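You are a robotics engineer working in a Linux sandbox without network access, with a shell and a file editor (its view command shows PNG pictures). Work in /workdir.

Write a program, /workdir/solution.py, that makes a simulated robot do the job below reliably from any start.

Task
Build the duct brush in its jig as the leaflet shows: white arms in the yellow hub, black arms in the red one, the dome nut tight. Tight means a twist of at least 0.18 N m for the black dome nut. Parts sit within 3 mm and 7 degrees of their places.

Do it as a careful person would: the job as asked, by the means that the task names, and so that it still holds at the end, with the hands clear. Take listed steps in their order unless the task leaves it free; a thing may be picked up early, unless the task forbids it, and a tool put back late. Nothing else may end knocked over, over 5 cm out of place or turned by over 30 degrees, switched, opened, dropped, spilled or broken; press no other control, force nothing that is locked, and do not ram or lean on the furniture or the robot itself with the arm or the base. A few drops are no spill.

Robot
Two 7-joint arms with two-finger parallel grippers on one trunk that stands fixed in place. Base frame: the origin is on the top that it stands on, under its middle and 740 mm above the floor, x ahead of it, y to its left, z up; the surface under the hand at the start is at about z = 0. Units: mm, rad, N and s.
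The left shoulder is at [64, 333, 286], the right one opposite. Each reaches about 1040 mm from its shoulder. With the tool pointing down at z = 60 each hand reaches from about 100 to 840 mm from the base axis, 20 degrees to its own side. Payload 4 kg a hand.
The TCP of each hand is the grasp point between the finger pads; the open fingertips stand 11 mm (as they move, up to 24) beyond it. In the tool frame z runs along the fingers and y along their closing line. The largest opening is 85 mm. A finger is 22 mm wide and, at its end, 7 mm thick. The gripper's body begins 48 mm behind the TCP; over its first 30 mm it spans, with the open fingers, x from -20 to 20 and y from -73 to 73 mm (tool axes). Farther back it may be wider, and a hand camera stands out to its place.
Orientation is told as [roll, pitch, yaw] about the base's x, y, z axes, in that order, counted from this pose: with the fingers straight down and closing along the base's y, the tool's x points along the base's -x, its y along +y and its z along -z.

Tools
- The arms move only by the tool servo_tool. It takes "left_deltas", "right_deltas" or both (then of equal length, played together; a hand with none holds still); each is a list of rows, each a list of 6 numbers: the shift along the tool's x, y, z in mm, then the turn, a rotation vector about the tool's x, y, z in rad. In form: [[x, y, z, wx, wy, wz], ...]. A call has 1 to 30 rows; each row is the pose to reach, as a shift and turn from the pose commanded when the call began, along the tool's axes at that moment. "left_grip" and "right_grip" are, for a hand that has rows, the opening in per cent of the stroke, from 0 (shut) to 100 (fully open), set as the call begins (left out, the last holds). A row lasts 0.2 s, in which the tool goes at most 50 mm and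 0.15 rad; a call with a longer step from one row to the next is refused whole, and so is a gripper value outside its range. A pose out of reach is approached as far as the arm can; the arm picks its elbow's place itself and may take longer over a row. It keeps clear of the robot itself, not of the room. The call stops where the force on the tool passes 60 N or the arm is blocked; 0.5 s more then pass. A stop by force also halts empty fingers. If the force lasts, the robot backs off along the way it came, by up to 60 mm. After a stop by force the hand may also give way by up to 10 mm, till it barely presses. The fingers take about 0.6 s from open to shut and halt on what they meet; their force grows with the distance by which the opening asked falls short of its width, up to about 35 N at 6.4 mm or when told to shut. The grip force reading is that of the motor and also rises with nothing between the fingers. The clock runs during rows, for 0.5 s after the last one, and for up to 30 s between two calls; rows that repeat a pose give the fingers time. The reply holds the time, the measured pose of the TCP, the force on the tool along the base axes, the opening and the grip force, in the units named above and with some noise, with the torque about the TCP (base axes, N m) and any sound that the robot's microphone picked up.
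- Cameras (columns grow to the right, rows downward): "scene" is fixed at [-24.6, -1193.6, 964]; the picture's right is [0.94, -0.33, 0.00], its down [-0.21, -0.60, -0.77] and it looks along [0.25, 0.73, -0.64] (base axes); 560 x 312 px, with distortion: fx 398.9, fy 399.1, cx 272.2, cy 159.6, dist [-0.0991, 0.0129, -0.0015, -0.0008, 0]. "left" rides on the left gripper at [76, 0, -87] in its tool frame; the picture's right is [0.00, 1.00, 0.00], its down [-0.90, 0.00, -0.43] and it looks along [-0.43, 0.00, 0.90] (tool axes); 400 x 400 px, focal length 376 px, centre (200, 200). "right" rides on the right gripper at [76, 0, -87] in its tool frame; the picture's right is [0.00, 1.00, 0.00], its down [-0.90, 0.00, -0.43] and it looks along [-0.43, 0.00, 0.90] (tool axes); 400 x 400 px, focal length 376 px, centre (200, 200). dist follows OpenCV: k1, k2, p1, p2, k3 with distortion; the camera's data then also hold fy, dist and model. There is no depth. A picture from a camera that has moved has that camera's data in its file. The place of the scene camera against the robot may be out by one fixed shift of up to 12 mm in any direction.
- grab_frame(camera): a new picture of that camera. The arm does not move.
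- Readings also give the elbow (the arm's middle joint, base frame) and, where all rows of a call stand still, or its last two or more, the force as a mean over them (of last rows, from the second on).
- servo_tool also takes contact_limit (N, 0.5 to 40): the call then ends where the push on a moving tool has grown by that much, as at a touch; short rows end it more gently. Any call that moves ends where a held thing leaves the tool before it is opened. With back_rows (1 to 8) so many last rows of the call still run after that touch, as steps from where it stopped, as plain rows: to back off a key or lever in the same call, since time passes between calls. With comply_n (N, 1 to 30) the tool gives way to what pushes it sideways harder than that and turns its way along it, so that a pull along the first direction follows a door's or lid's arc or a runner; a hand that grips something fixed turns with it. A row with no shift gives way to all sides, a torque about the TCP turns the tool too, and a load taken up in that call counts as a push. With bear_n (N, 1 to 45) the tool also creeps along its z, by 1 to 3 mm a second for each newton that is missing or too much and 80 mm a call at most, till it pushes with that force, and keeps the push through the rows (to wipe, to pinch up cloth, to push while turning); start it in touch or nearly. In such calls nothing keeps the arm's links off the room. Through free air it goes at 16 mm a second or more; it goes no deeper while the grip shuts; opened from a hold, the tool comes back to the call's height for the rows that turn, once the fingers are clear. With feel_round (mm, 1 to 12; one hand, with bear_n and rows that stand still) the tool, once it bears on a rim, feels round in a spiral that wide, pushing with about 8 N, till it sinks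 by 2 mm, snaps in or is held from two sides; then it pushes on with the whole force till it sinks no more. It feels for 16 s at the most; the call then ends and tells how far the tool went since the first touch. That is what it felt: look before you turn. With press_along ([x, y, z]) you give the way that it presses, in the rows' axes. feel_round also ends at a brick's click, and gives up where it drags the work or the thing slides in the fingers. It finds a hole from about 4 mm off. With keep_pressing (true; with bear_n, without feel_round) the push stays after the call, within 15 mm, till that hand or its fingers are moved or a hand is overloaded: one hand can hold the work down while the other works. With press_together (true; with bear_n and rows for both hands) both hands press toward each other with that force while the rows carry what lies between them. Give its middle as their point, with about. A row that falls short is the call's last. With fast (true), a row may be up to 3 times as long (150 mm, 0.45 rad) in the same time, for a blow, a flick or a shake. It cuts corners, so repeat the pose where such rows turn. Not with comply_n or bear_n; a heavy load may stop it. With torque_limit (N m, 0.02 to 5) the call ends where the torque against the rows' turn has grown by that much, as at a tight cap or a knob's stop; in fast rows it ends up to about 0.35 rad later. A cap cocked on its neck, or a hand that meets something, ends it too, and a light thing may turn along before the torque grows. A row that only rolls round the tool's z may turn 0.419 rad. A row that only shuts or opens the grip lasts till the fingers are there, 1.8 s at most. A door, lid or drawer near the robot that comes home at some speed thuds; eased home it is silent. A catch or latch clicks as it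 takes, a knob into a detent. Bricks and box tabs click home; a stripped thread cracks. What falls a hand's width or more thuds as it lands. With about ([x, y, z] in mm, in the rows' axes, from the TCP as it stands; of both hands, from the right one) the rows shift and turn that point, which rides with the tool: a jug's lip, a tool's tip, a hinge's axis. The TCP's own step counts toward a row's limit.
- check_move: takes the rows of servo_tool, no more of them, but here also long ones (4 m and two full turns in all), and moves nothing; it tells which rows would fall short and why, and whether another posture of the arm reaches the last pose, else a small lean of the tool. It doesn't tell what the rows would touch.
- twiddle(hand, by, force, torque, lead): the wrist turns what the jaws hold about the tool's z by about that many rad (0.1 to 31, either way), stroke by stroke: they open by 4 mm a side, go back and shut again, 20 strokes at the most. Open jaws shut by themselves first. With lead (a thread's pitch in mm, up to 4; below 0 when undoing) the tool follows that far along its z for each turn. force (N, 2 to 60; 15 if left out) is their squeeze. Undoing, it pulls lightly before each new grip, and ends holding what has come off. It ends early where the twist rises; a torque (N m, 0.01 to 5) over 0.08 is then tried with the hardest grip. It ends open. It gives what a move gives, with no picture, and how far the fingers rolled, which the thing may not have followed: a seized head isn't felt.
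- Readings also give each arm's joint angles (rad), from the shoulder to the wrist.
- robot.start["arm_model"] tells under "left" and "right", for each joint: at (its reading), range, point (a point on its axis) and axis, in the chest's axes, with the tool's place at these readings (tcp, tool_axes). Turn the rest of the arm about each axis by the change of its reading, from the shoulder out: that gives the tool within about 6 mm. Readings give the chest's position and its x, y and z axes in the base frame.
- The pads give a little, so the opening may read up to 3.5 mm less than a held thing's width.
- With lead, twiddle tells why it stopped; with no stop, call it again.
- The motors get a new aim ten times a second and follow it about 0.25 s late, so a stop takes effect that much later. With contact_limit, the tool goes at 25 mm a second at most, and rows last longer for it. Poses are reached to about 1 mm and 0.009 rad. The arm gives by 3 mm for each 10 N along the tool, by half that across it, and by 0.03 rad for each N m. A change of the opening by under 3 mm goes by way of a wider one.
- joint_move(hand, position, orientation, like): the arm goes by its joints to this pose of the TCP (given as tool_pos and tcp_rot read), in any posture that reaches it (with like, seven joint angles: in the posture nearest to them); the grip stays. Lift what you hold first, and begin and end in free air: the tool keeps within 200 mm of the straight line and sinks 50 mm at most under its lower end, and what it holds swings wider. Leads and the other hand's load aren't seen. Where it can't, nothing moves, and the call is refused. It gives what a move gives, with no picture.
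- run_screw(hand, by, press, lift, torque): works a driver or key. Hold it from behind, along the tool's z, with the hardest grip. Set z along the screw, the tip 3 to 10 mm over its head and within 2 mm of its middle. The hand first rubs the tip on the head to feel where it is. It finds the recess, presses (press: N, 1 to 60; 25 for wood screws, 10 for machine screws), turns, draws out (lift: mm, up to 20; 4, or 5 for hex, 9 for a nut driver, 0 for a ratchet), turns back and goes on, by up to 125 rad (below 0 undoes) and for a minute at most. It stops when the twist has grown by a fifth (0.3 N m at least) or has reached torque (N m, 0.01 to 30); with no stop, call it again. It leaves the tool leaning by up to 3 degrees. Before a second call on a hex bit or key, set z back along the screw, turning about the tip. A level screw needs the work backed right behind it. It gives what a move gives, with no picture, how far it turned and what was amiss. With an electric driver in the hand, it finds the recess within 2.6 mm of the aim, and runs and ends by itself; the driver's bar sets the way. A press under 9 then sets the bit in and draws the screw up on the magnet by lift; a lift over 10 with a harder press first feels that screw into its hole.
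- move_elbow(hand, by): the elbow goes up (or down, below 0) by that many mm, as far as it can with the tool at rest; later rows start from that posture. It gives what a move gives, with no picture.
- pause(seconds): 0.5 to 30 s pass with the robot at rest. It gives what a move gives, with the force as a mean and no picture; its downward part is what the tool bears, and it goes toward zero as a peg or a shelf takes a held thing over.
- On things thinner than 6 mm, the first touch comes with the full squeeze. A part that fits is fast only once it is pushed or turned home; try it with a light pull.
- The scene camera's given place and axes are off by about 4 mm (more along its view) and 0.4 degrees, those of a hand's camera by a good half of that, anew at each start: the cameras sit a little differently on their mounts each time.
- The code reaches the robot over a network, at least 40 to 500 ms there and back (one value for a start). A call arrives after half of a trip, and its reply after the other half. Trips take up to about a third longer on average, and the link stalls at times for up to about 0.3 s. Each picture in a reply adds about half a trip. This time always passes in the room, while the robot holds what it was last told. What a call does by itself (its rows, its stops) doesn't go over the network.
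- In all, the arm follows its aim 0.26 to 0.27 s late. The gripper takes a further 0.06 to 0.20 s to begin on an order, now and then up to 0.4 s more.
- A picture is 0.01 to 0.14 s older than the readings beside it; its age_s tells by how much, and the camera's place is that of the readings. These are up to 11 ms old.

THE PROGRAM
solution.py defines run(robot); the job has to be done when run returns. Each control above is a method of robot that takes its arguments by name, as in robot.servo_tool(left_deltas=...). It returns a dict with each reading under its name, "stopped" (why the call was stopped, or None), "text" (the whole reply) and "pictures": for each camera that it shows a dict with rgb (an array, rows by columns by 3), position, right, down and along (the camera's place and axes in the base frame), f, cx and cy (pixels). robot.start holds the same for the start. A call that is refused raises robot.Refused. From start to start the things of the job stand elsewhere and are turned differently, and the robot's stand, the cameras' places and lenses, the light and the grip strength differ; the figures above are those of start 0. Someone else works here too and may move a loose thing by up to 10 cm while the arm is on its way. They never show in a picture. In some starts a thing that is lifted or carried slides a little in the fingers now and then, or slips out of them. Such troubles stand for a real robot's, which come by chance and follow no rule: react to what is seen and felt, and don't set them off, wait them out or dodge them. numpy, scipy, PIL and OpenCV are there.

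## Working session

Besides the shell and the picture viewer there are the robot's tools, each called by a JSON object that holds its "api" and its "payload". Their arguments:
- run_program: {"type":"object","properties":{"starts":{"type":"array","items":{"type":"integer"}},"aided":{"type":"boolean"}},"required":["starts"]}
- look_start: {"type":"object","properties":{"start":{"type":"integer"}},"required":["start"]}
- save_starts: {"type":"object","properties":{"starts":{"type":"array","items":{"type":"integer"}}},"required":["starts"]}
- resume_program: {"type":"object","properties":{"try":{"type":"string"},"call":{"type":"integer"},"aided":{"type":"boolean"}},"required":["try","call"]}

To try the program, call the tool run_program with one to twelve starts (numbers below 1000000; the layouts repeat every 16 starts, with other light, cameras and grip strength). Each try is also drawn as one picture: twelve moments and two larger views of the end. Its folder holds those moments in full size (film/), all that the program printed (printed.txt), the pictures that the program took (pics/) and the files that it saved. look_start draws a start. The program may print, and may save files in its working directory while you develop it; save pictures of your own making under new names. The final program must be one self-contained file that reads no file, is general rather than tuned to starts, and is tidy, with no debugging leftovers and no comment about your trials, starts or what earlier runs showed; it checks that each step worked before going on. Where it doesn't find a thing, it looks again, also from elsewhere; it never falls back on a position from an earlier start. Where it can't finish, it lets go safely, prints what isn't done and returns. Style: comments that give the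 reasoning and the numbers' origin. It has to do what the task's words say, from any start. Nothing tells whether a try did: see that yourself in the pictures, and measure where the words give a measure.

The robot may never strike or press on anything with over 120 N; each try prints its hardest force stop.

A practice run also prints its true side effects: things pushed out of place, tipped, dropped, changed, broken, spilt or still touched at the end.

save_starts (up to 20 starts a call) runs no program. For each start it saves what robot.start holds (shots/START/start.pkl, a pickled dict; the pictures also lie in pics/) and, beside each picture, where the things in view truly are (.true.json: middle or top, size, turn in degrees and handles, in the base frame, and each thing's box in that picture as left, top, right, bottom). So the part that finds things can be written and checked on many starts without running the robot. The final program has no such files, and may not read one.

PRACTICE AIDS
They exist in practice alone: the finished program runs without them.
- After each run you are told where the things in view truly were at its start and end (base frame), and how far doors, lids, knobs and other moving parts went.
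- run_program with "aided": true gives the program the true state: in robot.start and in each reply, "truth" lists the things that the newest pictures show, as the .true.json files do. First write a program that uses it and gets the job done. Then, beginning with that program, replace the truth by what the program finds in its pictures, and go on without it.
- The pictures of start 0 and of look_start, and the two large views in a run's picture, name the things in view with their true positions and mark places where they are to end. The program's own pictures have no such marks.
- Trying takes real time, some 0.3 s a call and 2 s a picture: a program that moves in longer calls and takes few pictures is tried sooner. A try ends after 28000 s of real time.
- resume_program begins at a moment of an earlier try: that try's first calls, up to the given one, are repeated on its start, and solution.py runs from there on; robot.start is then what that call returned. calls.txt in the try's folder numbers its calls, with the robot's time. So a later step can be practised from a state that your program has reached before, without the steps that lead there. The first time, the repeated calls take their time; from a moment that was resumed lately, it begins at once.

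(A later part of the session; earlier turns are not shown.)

```bash
cd /workdir && cat build.sh ed.py && cat src/p1.py
```

```text
cd /workdir; cat src/p[0-9].py > core.py
def sub(n,a,b):
    f=f'/workdir/src/p{n}.py';s=open(f).read();assert s.count(a)==1,(f,s.count(a),a);open(f,'w').write(s.replace(a,b))
def cut(n,a,z,b):
    """replace from the start of a up to the start of z"""
    f=f'/workdir/src/p{n}.py';s=open(f).read();assert s.count(a)==1,(f,s.count(a),a);i=s.index(a);j=s.index(z,i+1) if z else len(s);open(f,'w').write(s[:i]+b+s[j:])
"""Builds the duct brush in its jig.

Units are mm, rad and N; a pose is a 4 x 4 matrix in the robot's base frame.
"""
from functools import cache
from itertools import product

import cv2
import numpy as np
from scipy import ndimage
from scipy.spatial import cKDTree
from scipy.spatial.transform import Rotation

PI = np.pi
UP = np.array([0., 0., 1.])


class Trouble(Exception):
    """A step did not work; the text says what was seen or felt."""


# ---------------------------------------------------------------- poses

def shift(x=0., y=0., z=0.):
    T = np.eye(4)
    T[:3, 3] = x, y, z
    return T


def turn(x=0., y=0., z=0.):
    """The pose that only turns, by this rotation vector."""
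    T = np.eye(4)
    T[:3, :3] = cv2.Rodrigues(np.array([x, y, z], float))[0]
    return T


def inv(T):
    U = np.eye(4)
    U[:3, :3] = T[:3, :3].T
    U[:3, 3] = -T[:3, 3] @ T[:3, :3]
    return U


def apply(T, points):
    return np.asarray(points) @ T[:3, :3].T + T[:3, 3]


def rotvec(T):
    return Rotation.from_matrix(T[:3, :3]).as_rotvec()


def norm(v):
    return np.linalg.norm(v, axis=-1)


def wrap(angle, period=2 * PI):
    return (angle + period / 2) % period - period / 2


def gap(A, B):
    """The distance and the angle between two poses."""
    return norm(A[:3, 3] - B[:3, 3]), norm(rotvec(inv(A) @ B))


def between(A, B, s):
    D = inv(A) @ B
    return A @ shift(*D[:3, 3] * s) @ turn(*rotvec(D) * s)


def heading(T):
    return np.arctan2(T[1, 0], T[0, 0])


def lean(T):
    """The angle between a pose's z and the upright."""
    return np.arccos(np.clip(T[2, 2], -1, 1))


# Fingers straight down; the tool's x, and with it the camera, points along -x.
DOWN = np.diag([-1., 1., -1., 1.])


# ---------------------------------------------------------------- arms

class Hand:
    """One arm with its gripper and camera.

    Its moves are planned for the posture with the elbow straight up (third joint
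    at zero), in which the joint angles follow from the pose in closed form.
    """

    def __init__(self, link, name):
        self.link, self.name = link, name
        self.side = 1 if name == 'left' else -1
        start = link.robot.start
        model = start['arm_model'][name]
        points = np.array(model['point'])
        self.shoulder = points[1] @ np.array(start['chest axes']) + start['chest position']
        self.upper = norm(points[3] - points[1])
        self.fore = norm(points[5] - points[3])
        self.reach = norm(np.array(model['tcp']) - points[5])
        self.range = np.array(model['range'])
        self.aim = self.pose      # rows count from the pose last commanded, not from the one read
        self.parked = False
        self.cast = self.mount = None                 # its camera's colour cast and error on its mount
        self.part = self.grasp = self.hold = None     # what it holds, how, and that part's pose in the tool's frame

    def read(self, what):
        return self.link.last[f'{self.name}_{what}']

    @property
    def pose(self):
        T = shift(*self.read('tool_pos'))
        T[:3, :3] = Rotation.from_euler('xyz', self.read('tcp_rot')).as_matrix()
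        return T @ DOWN

    @property
    def width(self):
        return self.read('gripper_width')

    def joints(self, T):
        """The joint angles for a pose, or None where the wrist is out of reach."""
        d = T[:3, 3] - self.reach * T[:3, 2] - self.shoulder
        a, b, c = self.upper, self.fore, norm(d)
        if not a - b < c < a + b:
            return None
        azimuth = np.arctan2(d[1], d[0])
        bend = PI - np.arccos((a * a + b * b - c * c) / (2 * a * b))
        lift = np.arctan2(norm(d[:2]), d[2]) - np.arccos((a * a + c * c - b * b) / (2 * a * c))
        M = (turn(z=azimuth) @ turn(y=lift + bend))[:3, :3].T @ T[:3, :3] * [-1, -1, 1]
        return np.array([-self.side * azimuth, lift, 0, bend,
                         self.side * np.arctan2(M[1, 2], M[0, 2]), np.arccos(np.clip(M[2, 2], -1, 1)),
                         self.side * np.arctan2(M[2, 1], -M[2, 0])])

    def chain(self, q):
        """The elbow, the wrist and the tool's pose at these joint angles."""
        elbow = shift(*self.shoulder) @ turn(z=-self.side * q[0]) @ turn(y=q[1]) @ shift(z=self.upper)
        wrist = elbow @ turn(y=q[3]) @ shift(z=self.fore)
        tool = wrist @ turn(z=self.side * q[4]) @ turn(y=q[5]) @ turn(z=self.side * q[6] + PI)
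        return elbow[:3, 3], wrist[:3, 3], tool @ shift(z=self.reach)

    def slack(self, T):
        """How far (rad) a pose keeps from the joints' stops and from a stretched arm or wrist."""
        q = self.joints(T)
        if q is None:
            return -1.
        room = np.minimum(q - self.range[:, 0], self.range[:, 1] - q)
        room[[0, 4, 6]] -= 0.2      # these three take up the elbow's sideways wander
        room[3] *= 3                # the elbow's bend is not touched by it
        return min(room.min(), q[3] - 0.3, q[5] - 0.25)

    def path(self, A, B):
        """Poses from A to B along which every joint turns evenly, so that none meets its stop."""
        a, b = self.joints(A), self.joints(B)
        n = int(np.abs(b - a).max() / 0.12) + 1
        return [self.chain(a + (b - a) * (i + 1) / n)[2] for i in range(n)]

    def rows(self, poses):
        steps = [inv(self.aim) @ T for T in poses]
        return {f'{self.name}_deltas': [[float(v) for v in (*D[:3, 3], *rotvec(D))] for D in steps]}

    def can_follow(self, poses):
        """Asks the robot whether the arm would get through these poses without meeting the robot itself."""
        some = [poses[round(i)] for i in np.linspace(0, len(poses) - 1, min(len(poses), 30))]
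        return 'would meet' not in self.link.call('check_move', **self.rows(some))['text']

    def servo(self, poses, grip=None, **options):
        """One servo call with a row for each pose; grip is the opening in mm. Returns why it stopped."""
        options.update(self.rows(poses))
        if grip is not None:
            options[f'{self.name}_grip'] = float(np.clip(grip / 0.85, 0, 100))
        stopped = self.link.call('servo_tool', **options)['stopped']
        if stopped or 'bear_n' in options or 'comply_n' in options:
            self.aim = self.pose
            return stopped
        # Poses are reached to about 1 mm and 0.009 rad; a miss beyond that means that the aim was misjudged.
        far, angle = gap(self.pose, poses[-1])
        self.aim = between(self.pose, poses[-1], 0.7 / max(1, far, angle / 0.009))
        return 'the arm fell short' if far > 12 or angle > 0.1 else None

    def move(self, *poses, grip=None, step=45., **options):
        """Goes through the poses in straight lines, step mm a row; returns why it stopped, or None."""
        todo = list(poses)
        while todo:
            at, rows = self.aim, []
            # A call ends before its turn nears half a circle, where rotation vectors jump.
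            while todo and len(rows) < 30 and gap(self.aim, at)[1] < 2.6:
                far, angle = gap(at, todo[0])
                n = int(max(far / step, angle / 0.135)) + 1
                at = between(at, todo[0], 1 / n)
                rows.append(at)
                if n == 1:
                    todo.pop(0)
            stopped = self.servo(rows, grip, **options)
            if stopped:
                return stopped
        return None

    def go(self, *poses, **options):
        """A move through free air."""
        if stopped := self.move(*poses, **options):
            raise Trouble(f'the {self.name} hand was stopped: {stopped}')

    def grip(self, opening):
        self.servo([self.aim], opening)

    def swing(self, T):
        """Goes to a pose by the joints, which also sets the elbow straight up again."""
        self.link.call('joint_move', hand=self.name, position=T[:3, 3].tolist(), like=self.joints(T).tolist(),
                       orientation=Rotation.from_matrix((T @ DOWN)[:3, :3]).as_euler('xyz').tolist())
        self.aim = T if gap(self.pose, T)[0] < 3 else self.pose

    def shot(self):
        return self.link.call('grab_frame', camera=self.name)['pictures'][self.name], self.pose, self.width


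class Link:
    """The robot with its latest readings."""

    def __init__(self, robot):
        self.robot, self.last = robot, robot.start

    def call(self, tool, **arguments):
        try:
            reply = getattr(self.robot, tool)(**arguments)
        except self.robot.Refused as refusal:
            raise Trouble(f'{tool} was refused: {refusal}') from None
        self.last = {**self.last, **reply}
        return self.last
```

```bash
cd /workdir && cat src/p2.py src/p3.py
```

```text
# ---------------------------------------------------------------- shapes
# All sizes were measured from close pictures. Every shape is a list of convex pieces, each
# given by its corners. A part's frame lies in the middle of its foot, with z up as it is built in.

def ring(radius, *heights, n=48):
    a = np.arange(n) * 2 * PI / n
    return np.vstack([np.c_[radius * np.cos(a), radius * np.sin(a), np.full(n, z)] for z in heights])


def hexagon(*heights, across=12.):
    """The arbor's section, with one flat facing x."""
    return apply(turn(z=PI / 6), ring(across / np.sqrt(3), *heights, n=6))


def box(xs, ys, zs):
    return np.array([[x, y, z] for x in xs for y in ys for z in zs], float)


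def fingertip(opening):
    """How far the fingertips stand beyond the TCP (felt on the table)."""
    return np.interp(opening, [0, 12, 30, 42, 60, 85], [24, 24.5, 23.7, 22.1, 18.5, 11])


def finger_pieces(opening):
    """Pad, finger, knuckle and linkage of both sides, in the tool's frame."""
    y, tip, part = opening / 2, fingertip(opening), opening / 85
    linkage = [[x, *yz] for x in (-14, 14) for yz in ((y + 15, tip - 42), (20, -85), (y + 31, tip - 46),
                                                      (62 + 8 * part, -60 - 24 * part))]
    pieces = [box((-11, 11), (y, y + 7), (tip - 37.5, tip)), box((-8, 8), (y + 7, y + 16), (tip - 42, tip - 11)),
              box((-19.5, 19.5), (y + 2, y + 19), (-55, tip - 37)), np.array(linkage)]
    return [piece * [1, side, 1] for piece in pieces for side in (1, -1)]


# Palm, wrist and hand camera.
BODY_PIECES = [box((-20, 20), (-38, 38), (-78, -48)), box((-40, 40), (-40, 40), (-310, -78)),
               box((40, 100), (-48, 48), (-125, -78))]
CAMERA = np.array([76., 0., -87.])
GAZE = np.array([-0.432, 0., 0.902])

ARMS, HUBS = ('white', 'black'), ('yellow', 'red')
NAMES = dict(jig='jig', arbor='arbor', yellow='yellow hub', red='red hub', white='white arm',
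             black='black arm', disc='cover disc', nut='dome nut')
POCKET_RADIUS, POCKET_FLOOR = 36., 4.
# The red hub's pockets lie between the flats of its bore, the yellow hub's face them.
POCKETS = {kind: [turn(z=first + k * PI / 3) @ shift(POCKET_RADIUS, 0, POCKET_FLOOR) for k in range(6)]
           for kind, first in (('yellow', 0.), ('red', PI / 6))}
BLOCK = box((-8, 8), (-6, 6), (0, 24))
WIRE = shift(z=18) @ turn(y=PI / 2)     # its z runs along an arm's wire
BRISTLES = apply(WIRE, ring(11.5, 21, 86, n=16))
DOME = np.vstack([ring(15.7, 0, 15, n=24)] +
                 [ring(15.7 * np.cos(a), 18 + 16.5 * np.sin(a), n=24) for a in np.linspace(0, 1.2, 6)])
SOLIDS = dict(
    jig=[ring(65, 0, 15), np.vstack([ring(24, 15), ring(20, 42)])],
    arbor=[hexagon(0, 22), ring(16, 22, 27, n=24), hexagon(27, 83), ring(4, 83, 115, n=12)],
    disc=[ring(48.7, 0, 4.2), ring(13, 4, 17, n=24)], nut=[DOME],
    **{kind: [ring(48.7, 0, 15.8), ring(13, 16, 28, n=24)] for kind in HUBS},
    **{kind: [BLOCK, BRISTLES, apply(WIRE, ring(1.5, 8, 21, n=4))] for kind in ARMS})


class Part:
    def __init__(self, kind, pose):
        self.kind, self.pose = kind, pose
        self.support = 0.       # the share of its outline that was found in the pictures
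        self.tried = []         # the (hand, grasp) pairs already used on it

    @property
    def middle(self):
        low, high = (f(np.vstack(SOLIDS[self.kind]), 0) for f in (np.min, np.max))
        return apply(self.pose, (low + high) / 2)

    @property
    def upright(self):
        return lean(self.pose) < 0.45

    def solids(self):
        return [apply(self.pose, piece) for piece in SOLIDS[self.kind]]


# ---------------------------------------------------------------- pictures

def ramp(x, zero, one):
    return np.clip((x - zero) / (one - zero), 0, 1)


def blur(image, sigma):
    return cv2.GaussianBlur(image, (0, 0), sigma)


def chroma(rgb):
    """log(R / G) and log(B / G), which shade and exposure leave alone."""
    logs = np.log(blur(rgb.astype(np.float32), 0.9) + 4)
    return logs[..., 0] - logs[..., 1], logs[..., 2] - logs[..., 1]


def colour_cast(pictures):
    """A camera's colour cast, from the table's green, which lies at (-0.14, -0.11) without one."""
    both = np.concatenate([np.stack(chroma(p['rgb']), -1)[:250].reshape(-1, 2) for p in pictures])
    # The grey fingers in the lower corners say roughly where grey lies; the table is far larger.
    grey = np.median(np.concatenate([np.stack(chroma(p['rgb']), -1)[310:380, [8, 16, 384, 392]].reshape(-1, 2)
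                                     for p in pictures]), 0)
    green = grey + [-0.14, -0.11]
    for radius in (0.09, 0.06, 0.05, 0.05):
        green = np.median(both[norm(both - green) < radius], 0)
    return green - [-0.14, -0.11]


class View:
    """A hand camera's picture, with maps (0 to 1) of what each pixel shows."""

    def __init__(self, picture, tool, opening, cast, mount):
        self.told = shift(*picture['position'])
        self.told[:3, :3] = Rotation.from_matrix(np.c_[picture['right'], picture['down'], picture['along']]).as_matrix()
        self.tool, self.opening = tool, opening
        self.f, self.centre = picture['f'], np.array([picture['cx'], picture['cy']]) - 0.5
        rgb = picture['rgb'].astype(np.float32)
        self.shape = rgb.shape[:2]
        self.place(mount)

        u, v = (c - np.float32(k) for c, k in zip(chroma(rgb), cast))
        # The table (-0.14, -0.11), the boards (0.16, -0.29) and their blends lie on one line;
        # greyness is the distance from it, 1 at the colourless parts.
        greyness = (0.51 * u + 0.86 * v) / 0.166 + 1
        yellow, red = ramp(v, -0.5, -0.8), ramp(u + 0.5 * v, 0.25, 0.65)
        blue = ramp(v - 0.6 * u, 0.12, 0.3)
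        grey = ramp(greyness, 0.2, 0.8) * (1 - red) * (1 - blue)
        ground = ramp(greyness, 0.65, 0.35) * (1 - yellow)
        # Table and boards are about as bright in green, so that channel scales the brightness.
        level = np.median(rgb[..., 1][self.free & (ground >= min(0.5, ground[self.free].max()))])
        self.rgb = blur(rgb / level, 0.5)
        light = self.rgb[..., 1]
        wood = ground * ramp(u - 0.6 * v, 0.05, 0.2)
        self.maps = dict(yellow=yellow, red=red, blue=blue, grey=grey, ground=ground, light=light,
                         wood=wood, green=(ground - wood) * ramp(light, 0.45, 0.65), dark=ramp(light, 0.9, 0.1),
                         white=grey * ramp(light, 0.55, 0.95), black=ramp(light, 1.0, 0.6) * (0.15 + 0.85 * grey))
        for kind in ARMS:       # bristles stand in rows 3 mm apart
            self.maps[kind + ' fuzz'] = blur(self.maps[kind], 2.2)

    def place(self, mount):
        """Sets the camera's error on its mount (None while unknown) and masks the fingers."""
        self.pose = self.told if mount is None else self.told @ mount
        # A mount that is 5 mm off moves the fingers by 20 pixels.
        self.free = self.beside([apply(self.tool, piece) for piece in finger_pieces(self.opening)],
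                                20 if mount is None else 2)

    def beside(self, pieces, margin):
        """The pixels that keep this many pixels from the pieces."""
        hidden = np.zeros(self.shape, np.uint8)
        for piece in pieces:
            cv2.fillConvexPoly(hidden, cv2.convexHull(np.int32(self.project(piece))), 1)
        return cv2.dilate(hidden, np.ones((2 * margin + 1,) * 2, np.uint8)) == 0

    def project(self, points, pose=None):
        local = apply(inv(self.pose if pose is None else pose), points)
        return local[..., :2] / np.maximum(local[..., 2:], 5) * self.f + self.centre

    def sample(self, image, pixels):
        pixels = np.float32(pixels)
        return cv2.remap(image, pixels[..., 0], pixels[..., 1], cv2.INTER_LINEAR, borderMode=cv2.BORDER_REPLICATE)

    def shows(self, pixels, border=4):
        size = np.array(self.shape[::-1])
        cells = np.clip(np.round(pixels).astype(int), 0, size - 1)
        return ((pixels > border) & (pixels < size - 1 - border)).all(-1) & self.free[cells[..., 1], cells[..., 0]]


class Grid:
    """A map of the table; columns run along x and rows along y."""

    def __init__(self, low, high, cell):
        self.low, self.cell = np.array(low, float), cell
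        self.size = tuple(int(n) for n in (np.array(high) - self.low) / cell + 1)
        self.xy = np.stack(np.meshgrid(*[self.low[i] + cell * np.arange(self.size[i]) for i in (0, 1)]), -1)

    def blank(self):
        return np.zeros(self.size[::-1], np.float32)

    def cells(self, points):
        return (np.asarray(points)[..., :2] - self.low) / self.cell

    def at(self, image, points):
        cells = np.clip(np.round(self.cells(points)).astype(int), 0, np.array(self.size) - 1)
        return image[cells[..., 1], cells[..., 0]]

    def footprint(self, piece, grow=0.):
        mask = np.zeros(self.size[::-1], np.uint8)
        hull = cv2.convexHull(np.int32(self.cells(piece) * 8))
        cv2.fillConvexPoly(mask, hull, 1, shift=3)
        if grow:
            cv2.polylines(mask, [hull], True, 1, max(1, round(2 * grow / self.cell)), shift=3)
        return mask > 0

    def lay(self, view, image, z):
        """The image as it would lie on the level z; zero where the view does not show that level."""
        world = np.array([[self.cell, 0, self.low[0]], [0, self.cell, self.low[1]], [0, 0, z], [0, 0, 1]])
        lens = np.array([[view.f, 0, view.centre[0]], [0, view.f, view.centre[1]], [0, 0, 1]])
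        return cv2.warpPerspective(np.float32(image), lens @ (inv(view.pose) @ world)[:3], self.size,
                                   flags=cv2.INTER_LINEAR | cv2.WARP_INVERSE_MAP)

    def mosaic(self, views, names, z, covers=()):
        """The mean of the views' maps on the level z; steep sight counts most, as it has least parallax."""
        sums, total = {name: self.blank() for name in names}, self.blank()
        for view in views:
            slant = norm(self.xy - view.pose[:2, 3]) / (view.pose[2, 3] - z)
            weight, shown = np.float32(1 / (1 + (slant / 0.4) ** 4)), view.free & view.beside(covers, 3)
            total += weight * self.lay(view, shown, z)
            for name in names:
                sums[name] += weight * self.lay(view, view.maps[name] * shown, z)
        return {name: image / (total + 1e-4) for name, image in sums.items()}, total > 0.01


# ---------------------------------------------------------------- finding parts

def patch(xs, ys):
    """Points that fill a rectangle and its mirror image across the x axis."""
    points = box(np.arange(xs[0], xs[1] + 0.1), np.arange(ys[0], ys[1] + 0.1), [0])
    return np.vstack([points, points * [1, -1, 1]])


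def annulus(inner, outer):
    points = patch((-outer, outer), (0, outer))
    return points[(norm(points) >= inner) & (norm(points) <= outer)]


# How each part looks from above: its pose on the table, the number of headings to try, and marks.
# A mark is a map, where it is high, where it is low, and how much the latter counts; the marks multiply.
LYING_ARBOR = shift(z=19.3) @ turn(y=PI / 2 + 0.136) @ turn(z=PI / 2)      # it rests on its flange and on its tip
LOOKS = dict(
    jig=[(shift(), 1, [('blue', annulus(10, 58), annulus(71, 77), 1.)])],
    disc=[(shift(), 1, [('grey', annulus(16, 43), annulus(54, 60), 1.)])],
    nut=[(shift(), 1, [('black', annulus(0, 12), annulus(22, 27), 1.)])],
    arbor=[(shift(), 1, [('white', annulus(9, 14), annulus(20, 25), 1.)]),
           (LYING_ARBOR, 90, [('white', patch((2, 112), (0, 2)), patch((34, 112), (11, 15)), 1.),
                              ('white', patch((22, 27), (0, 9)), patch((36, 46), (11, 15)), 0.5)])],
    **{kind: [(shift(), 1, [(kind, annulus(0, 44), annulus(54, 60), 1.)])] for kind in HUBS},
    **{kind: [(shift(), 72, [(kind, patch((24, 82), (3, 9)),
                              np.vstack([patch((24, 82), (16, 19)), patch((91, 97), (0, 10))]), 1.),
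                             ('white', patch((-5, 5), (0, 4)),
                              np.vstack([patch((11, 16), (5, 10)), patch((-16, -12), (0, 5))]), 1.)])]
       for kind in ARMS})
MOSAIC_MAPS = ('blue', 'grey', 'white', 'black', 'yellow', 'red', 'wood', 'green', 'ground')
MOSAIC_LEVEL = 22.      # about the height of what shows of most parts


def match(grid, maps, marks, headings):
    """For each cell the best score of a part's marks, and the heading that gives it."""
    best, best_heading = grid.blank(), grid.blank()
    for angle in np.arange(headings) * 2 * PI / headings:
        score = 1.
        for name, high, low, weight in marks:
            cells = np.round(apply(turn(z=angle), np.vstack([high, low]))[:, :2] / grid.cell).astype(int)
            corner = np.minimum(cells.min(0), 0)
            kernel = np.zeros((np.maximum(cells.max(0), 0) - corner + 1)[::-1], np.float32)
            np.add.at(kernel, tuple((cells - corner).T[::-1]),
                      np.r_[np.full(len(high), 1 / len(high)), np.full(len(low), -weight / len(low))])
            answer = cv2.filter2D(maps[name], -1, kernel, anchor=tuple(int(c) for c in -corner),
                                  borderType=cv2.BORDER_CONSTANT)
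            score = score * np.clip(answer, 0, 1) ** (1 / len(marks))
        best_heading[score > best] = angle
        best = np.maximum(best, score)
    return best, best_heading


def find(grid, maps, wanted, favour):
    """The likeliest parts, up to so many of each kind, to about 4 mm; favour weighs the cells."""
    answers = [(kind, rest, *match(grid, maps, marks, headings))
               for kind, count in wanted.items() if count for rest, headings, marks in LOOKS[kind]]
    on_board = blur(maps['wood'], 12 / grid.cell) > 0.5 * blur(maps['ground'], 12 / grid.cell)
    parts = []
    while answers:
        kind, rest, score, headings = max(answers, key=lambda a: (a[2] * favour).max())
        cell = np.unravel_index((score * favour).argmax(), score.shape)
        if score[cell] * (favour[cell] > 0) < 0.45:     # true parts score 0.65 or more
            break
        part = Part(kind, shift(*grid.xy[cell], 9. * on_board[cell]) @ turn(z=headings[cell]) @ rest)
        part.score = score[cell]
        parts.append(part)
        if sum(p.kind == kind for p in parts) == wanted[kind]:
            answers = [a for a in answers if a[0] != kind]
        # No other part can lie on this one.
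        covered = np.any([grid.footprint(piece, 5) for piece in part.solids()], 0)
        for other, other_rest, other_score, other_headings in answers:
            other_score[covered] = 0
            if other_rest is LYING_ARBOR or other in ARMS:
                for reach in (30, 55, 80):
                    other_score[grid.at(covered, grid.xy + reach * np.stack(
                        [np.cos(other_headings), np.sin(other_headings)], -1))] = 0
    return parts


# ---------------------------------------------------------------- measuring parts
# A part is measured by laying the outlines of its pieces on the edges in the pictures. An outline is
< truncated lines 294-327 >
...neck, 'white', True, [shaft])]


def hull(view, points):
    """The corners on a piece's outline in a picture, their pixels, and the outward normals of its sides."""
    pixels = view.project(points)
    order = cv2.convexHull(np.float32(pixels), returnPoints=False)[:, 0]
    sides = np.roll(pixels[order], -1, 0) - pixels[order]
    return order, pixels[order], sides[:, ::-1] * [1, -1] / (norm(sides)[:, None] + 1e-9)


def trace(view, pose, outline, covers=()):
    """Points every few pixels along what shows of an outline: in the part's frame, as pixels, and their normals."""
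    corners = outline[0]
    order, pixels, normals = hull(view, apply(pose, corners))
    lengths = norm(np.roll(pixels, -1, 0) - pixels)
    ends = np.cumsum(lengths)
    marks = np.arange(1.5, ends[-1], max(3., ends[-1] / 90))
    side = np.searchsorted(ends, marks)
    back = ((ends[side] - marks) / lengths[side])[:, None]
    points = corners[order[side]] * back + corners[np.roll(order, -1)[side]] * (1 - back)
    pixels, normals = view.project(apply(pose, points)), normals[side]
    keep = view.shows(pixels) & view.shows(pixels + 2 * normals)
    for cover in [apply(pose, piece) for piece in outline[3]] + list(covers):
        _, rim, outward = hull(view, cover)
        keep &= ((pixels[:, None] - rim) * outward).sum(-1).max(1) > 2
    return points[keep], pixels[keep], normals[keep]


def edge_profile(view, name, pixels, normals, offsets):
    """How strong an edge (about 0 to 1) lies at each offset along each normal."""
    along = normals[:, None, ::-1] * [1, -1]
    spots = pixels[:, None] + offsets[:, None] * normals[:, None]
    image = view.rgb if name is None else view.maps[name]
    span = 2.5 if name and 'fuzz' in name else 0.8 if name is None else 1.3
    inner, outer = (sum(view.sample(image, spots + s * span * normals[:, None] + k * along) for k in (-1, 0, 1)) / 3
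                    for s in (-1, 1))
    return norm(inner - outer) * 2.5 if name is None else (inner - outer) * 1.6


def match_edges(view, pose, lines, radius, covers):
    """Outline points with the edge found near each: points, edge pixels, normals, weights, outline numbers."""
    found = []
    for number, outline in enumerate(lines):
        _, name, sharp, _ = outline
        if name is None and radius > 4:
            continue
        points, pixels, normals = trace(view, pose, outline, covers)
        if not len(points):
            continue
        offsets = np.arange(-radius - 1, radius + 1.01, 0.5 if radius > 3 else 0.25)
        strength = edge_profile(view, None if sharp and radius <= 2 else name, pixels, normals, offsets)
        middle = strength[:, 1:-1]
        peaks = (middle >= strength[:, :-2]) & (middle >= strength[:, 2:])
        pull = np.minimum(middle, 1 + middle / 20) * peaks * np.exp(-0.7 * (offsets[1:-1] / radius) ** 2)
        best = pull.argmax(1)
        rows = np.arange(len(best))
        weights = ramp(middle[rows, best] * peaks[rows, best], 0.08, 0.4) * (0.5 if 'fuzz' in str(name) else 1.)
        found.append((points, pixels + offsets[best + 1, None] * normals, normals, weights, np.full(len(best), number)))
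    return [np.concatenate(column) for column in zip(*found)]


# How far a pose may stray from its guess: x, y, z in mm, then turns about them, in the part's frame.
LOOSE = np.array([20, 20, 20, 0.3, 0.3, 0.3])
LEVEL = np.array([20, 20, 20, 1e-4, 1e-4, 0.3])


def fit(part, views, play=LOOSE, radii=(10, 6, 3, 2, 1.5), covers=(), lines=None, pivot=None, mount=None):
    """The part moved onto its edges in the views; its support is the share of outline that found them.

    The play counts from the pivot, a pose in the part's frame (else from the middle of the outlines).
    Given a mount (a list with one pose), the camera's error on its mount is fitted as well.
    """
    lines = lines or outlines(part)
    pivot = shift(*np.vstack([line[0] for line in lines]).mean(0)) if pivot is None else pivot
    spread = np.r_[play, [3, 3, 3, 0.01, 0.01, 0.01] if mount else []]      # the mount's, as the task gives it
    x = np.zeros(len(spread))

    def unpack(x):
        step = x * spread
        pose = part.pose @ pivot @ shift(*step[:3]) @ turn(*step[3:6]) @ inv(pivot)
        return pose, shift(*step[6:9]) @ turn(*step[9:]) if mount else None

    def errors(x):
        pose, error = unpack(x)
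        return np.concatenate([((view.project(apply(pose, m[0]), view.told @ error if mount else None) - m[1])
                                * m[2]).sum(1) for view, m in matches])

    result = Part(part.kind, part.pose)
    for radius in radii:
        matches = [(view, m) for view in views if (m := match_edges(view, result.pose, lines, radius, covers))]
        if not matches:
            return result
        weights = np.concatenate([m[3] for _, m in matches])
        for _ in range(4):      # Gauss-Newton; edges far from their outline count less and less
            off = errors(x)
            slopes = np.stack([(errors(x + 1e-3 * unit) - off) / 1e-3 for unit in np.eye(len(x))], 1)
            w = 0.3 * weights / (1 + (off / (0.4 * radius)) ** 2)       # neighbouring points err alike
            x = x - np.linalg.solve(slopes.T @ (w[:, None] * slopes) + np.eye(len(x)), slopes.T @ (w * off) + x)
        result.pose, error = unpack(x)
        if mount:
            mount[0] = error
            for view in views:
                view.place(error)
    numbers = np.concatenate([m[4] for _, m in matches])
    soft = np.array(['fuzz' in str(line[1]) for line in lines])[numbers]
    good = np.minimum(weights * (1 + soft), 1) * (np.abs(errors(x)) < np.where(soft, 2.5, 1.))
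    result.support = np.mean([good[numbers == n].mean() for n in np.unique(numbers)])
    return result


def best_spin(part, views, lines, covers=()):
    """The part turned about its axis so that these outlines, which repeat every 60 degrees, lie on edges."""
    angles = np.radians(np.arange(-30, 30, 2.))
    scores = np.zeros(len(angles))
    for i, angle in enumerate(angles):
        for view in views:
            for outline in lines:
                _, pixels, normals = trace(view, part.pose @ turn(z=angle), outline, covers)
                if len(pixels):
                    scores[i] += edge_profile(view, outline[1], pixels, normals, np.zeros(1)).clip(0, 1).sum()
    return Part(part.kind, part.pose @ turn(z=angles[ndimage.gaussian_filter1d(scores, 1, mode='wrap').argmax()]))


def arbor_spin(part, views):
    """The upright arbor turned so that the six edges of its shaft and taper lie on the faint lines between its faces."""
    angles = np.radians(np.arange(0, 360, 2.))
    heights = np.arange(29., 87., 1.)
    radii = np.interp(heights, [82.5, 88], [6.85, 4.3])
    scores = np.zeros(len(angles))
    for view in views:
        eye = apply(inv(part.pose), view.pose[:3, 3])
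        facing = np.cos(angles - np.arctan2(eye[1], eye[0]))
        pixels = view.project(apply(part.pose, np.stack(np.broadcast_arrays(
            np.cos(angles)[:, None] * radii, np.sin(angles)[:, None] * radii, heights), -1)))
        along = pixels[:, -8] - pixels[:, 0]
        across = (along[:, ::-1] * [1, -1] / norm(along)[:, None])[:, None] * 0.8
        step = view.sample(view.rgb, pixels + across) - view.sample(view.rgb, pixels - across)
        strength = np.sqrt(norm(ndimage.uniform_filter1d(step, 7, axis=1))).mean(1)
        # Only edges well inside the silhouette tell the turn; the silhouette itself hardly changes.
        weight = ramp(facing, 0.45, 0.65)
        scores += weight * (strength - np.average(strength, weights=weight))
    scores = ndimage.gaussian_filter1d(scores.reshape(6, -1).sum(0), 1, mode='wrap')
    return Part('arbor', part.pose @ turn(z=angles[scores.argmax()] - PI / 6))


def levelled(part, views, doubt):
    """A part whose lean is within the doubt of its measure is taken to stand flat."""
    if lean(part.pose) > doubt:
        return part
    middle = Part(part.kind, shift()).middle
    flat = shift(*part.middle) @ turn(z=heading(part.pose)) @ shift(*-middle)
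    return fit(Part(part.kind, flat), views, LEVEL * [1, 1, 1, 1, 1, 1e-3 if part.kind == 'nut' else 1], (4, 2, 1.5))


def measure(guess, views, covers=()):
    """A part's pose from close views, in whichever of its ways of lying fits best."""
    kind = guess.kind
    if kind == 'jig' or kind in HUBS:
        lines, play = outlines(guess), LEVEL if kind == 'jig' else LOOSE
        keyed = 3 if kind == 'jig' else 2
        part = fit(guess, views, play * [1, 1, 1, 1, 1, 1e-3], (16, 8, 4, 3), covers, lines[:keyed])
        return fit(best_spin(part, views, lines[keyed:], covers), views, play, (5, 3, 2, 1.5), covers)
    if kind == 'disc':
        return fit(guess, views, LOOSE * [1, 1, 1, 1, 1, 1e-3], (16, 8, 4, 3, 2, 1.5), covers)
    if kind == 'arbor' and guess.upright:
        part = fit(guess, views, LEVEL * [1, 1, 1, 1, 1, 1e-3])
        part.pose = arbor_spin(part, views).pose
        return part
    if kind == 'arbor':
        return fit(guess, views, [20, 20, 20, 0.04, 0.1, 1e-4])
    if kind == 'nut':
        centre = guess.pose @ shift(z=17)
        ways = [shift(), turn(x=PI)] + [turn(z=k * PI / 3) @ turn(y=PI / 2) for k in range(6)]
        fits = [fit(Part(kind, centre @ way @ shift(z=-17)), views, LOOSE * [1, 1, 1, 1, 1, 1e-3]) for way in ways]
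        nut = max(fits, key=lambda part: part.support)
        return levelled(nut, views, 0.16) if nut.upright else nut
    # An arm stands on its block, or lies on either side, the bristles lifting its tip by 14 degrees.
    ways = [shift()] + [turn(y=-0.24) @ shift(z=7.5) @ turn(x=side * PI / 2) @ shift(z=-18) for side in (1, -1)]
    fits = [fit(Part(kind, guess.pose @ way), views, [20, 20, 20, 0.06, 0.3, 0.3]) for way in ways]
    return levelled(max(fits, key=lambda part: part.support), views, 0.075)


# ---------------------------------------------------------------- the bench

def square(grid, size):
    return np.ones((int(size / grid.cell) | 1,) * 2, np.uint8)


def solid_blocks(grid, mask, size):
    """What is left of a mask where squares of this size fit in, once its holes are filled."""
    return cv2.morphologyEx(np.uint8(ndimage.binary_fill_holes(mask)), cv2.MORPH_OPEN, square(grid, size)) > 0


def table_edges(grid, green):
    """The table's front, right and left edge, as far as it has been seen."""
    xs, ys = (grid.low[i] + grid.cell * np.flatnonzero((green > 0.5).sum(i) * grid.cell > 60) for i in (0, 1))
    if not len(xs) or not len(ys):
        raise Trouble('the pictures show no table')
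    return xs[-1], ys[0], ys[-1]


class Bench:
    """The walls and the height of all that stands on the table, other than the parts."""

    def __init__(self, shoulders):
        """Until it has been seen, the table is taken to be full, and a wall to stand right by the left arm."""
        self.grid, self.shoulders = Grid((-60, -900), (860, 900), 2.), shoulders
        self.walls = [680., -2000., 430.]       # front, right, left
        self.height = np.float32(np.interp(self.grid.xy[..., 0], [560, 700], [170, 330]))
        self.table = self.open = None

    def learn(self, views):
        grid = self.grid
        x, y = grid.xy[..., 0], grid.xy[..., 1]
        maps, seen = grid.mosaic(views, ('green', 'wood', 'white', 'ground'), 5.)
        front, right, left = table_edges(grid, maps['green'])
        self.table = (x < front) & (y > right) & (y < left)

        def walled(beyond):     # walls are white; an edge that was not seen counts as one
            strip = seen & (beyond > 15) & (beyond < 60)
            return strip.sum() < 200 or maps['white'][strip].mean() > 0.5
        self.walls = [front, right if walled(right - y) else -2000., left if walled(y - left) else 2000.]

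        self.height = grid.blank()
        boards = cv2.morphologyEx(np.uint8((maps['wood'] > 0.5) & self.table), cv2.MORPH_OPEN, square(grid, 14))
        for contour in cv2.findContours(boards, cv2.RETR_EXTERNAL, cv2.CHAIN_APPROX_SIMPLE)[0]:
            if cv2.contourArea(contour) * grid.cell ** 2 > 150 ** 2:
                self.add_board(cv2.boxPoints(cv2.minAreaRect(contour)) * grid.cell + grid.low, (left + right) / 2)

        # The basket shows sharply on the level of its rim, 105 mm; the cloth in it may stand higher.
        back = self.table & (x > 300)
        tall = solid_blocks(grid, (grid.mosaic(views, ('ground',), 105.)[0]['ground'] < 0.7) & back, 140)
        self.height[tall] = 108
        self.height[ndimage.binary_erosion(tall, iterations=15)] = 135
        # The white leaflet leans back by 40 degrees, up to 300 mm; its foot lies 16 mm before its white face.
        white = blur(maps['white'], 20) > 0.55 * blur(np.float32(seen & (maps['ground'] < 0.7)), 20)
        leaflet = solid_blocks(grid, (tall | (maps['ground'] < 0.7)) & back & white, 100)
        if leaflet.any():
            foot = np.percentile(x[leaflet], 2) - 16
            under = (x > foot) & (y > y[leaflet].min() - 20) & (y < y[leaflet].max() + 4)
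            self.height[under] = np.minimum(25 + 1.3 * (x[under] - foot), 330)
        # The arms' own bases and the trunk between them, with the distance that the robot keeps from them.
        for spot, radius in [(s[:2], 56) for s in self.shoulders] + [((0, 0), 75)]:
            self.height[norm(grid.xy - spot) < radius] = 340
        self.open = self.table & (self.height < 35)

    def add_board(self, corners, middle):
        """A board is 9 mm thick, with a rail along its inner edge; the left one also bears the arbor's holder."""
        side = np.sign(corners[:, 1].mean() - middle)
        inner = corners[np.argsort(side * corners[:, 1])[:2]]
        near, far = inner[np.argsort(inner[:, 0])]
        frame = shift(*far) @ turn(z=np.arctan2(*(far - near)[::-1]))
        pieces = [(np.c_[corners, np.zeros(4)], 9.5),
                  (apply(frame, box((-270, -8), (side * 17, side * 41), [0])), 16.5)]
        if side > 0:
            pieces.append((apply(frame @ shift(-56, 198), ring(18, 0)), 30))
        for piece, top in pieces:
            self.height[self.grid.footprint(piece)] = top

    def search(self, views, wanted, loose, built, around=None):
        """Finds the wanted parts (kind: count), all over the table or around a point, leaving aside the known ones."""
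        if around is None:
            grid = Grid(self.grid.xy[self.table].min(0), self.grid.xy[self.table].max(0), 2.)
        else:
            grid = Grid(around[:2] - 190, around[:2] + 190, 1.5)
        maps, _ = grid.mosaic(views, MOSAIC_MAPS, MOSAIC_LEVEL, [piece for part in built for piece in part.solids()])
        free = self.grid.at(self.open, grid.xy)
        for part in loose:
            for piece in part.solids():
                free &= ~grid.footprint(piece, 4)
        for image in maps.values():
            image *= free
        return find(grid, maps, wanted, free if around is None else free * (1 - norm(grid.xy - around[:2]) / 600))
```

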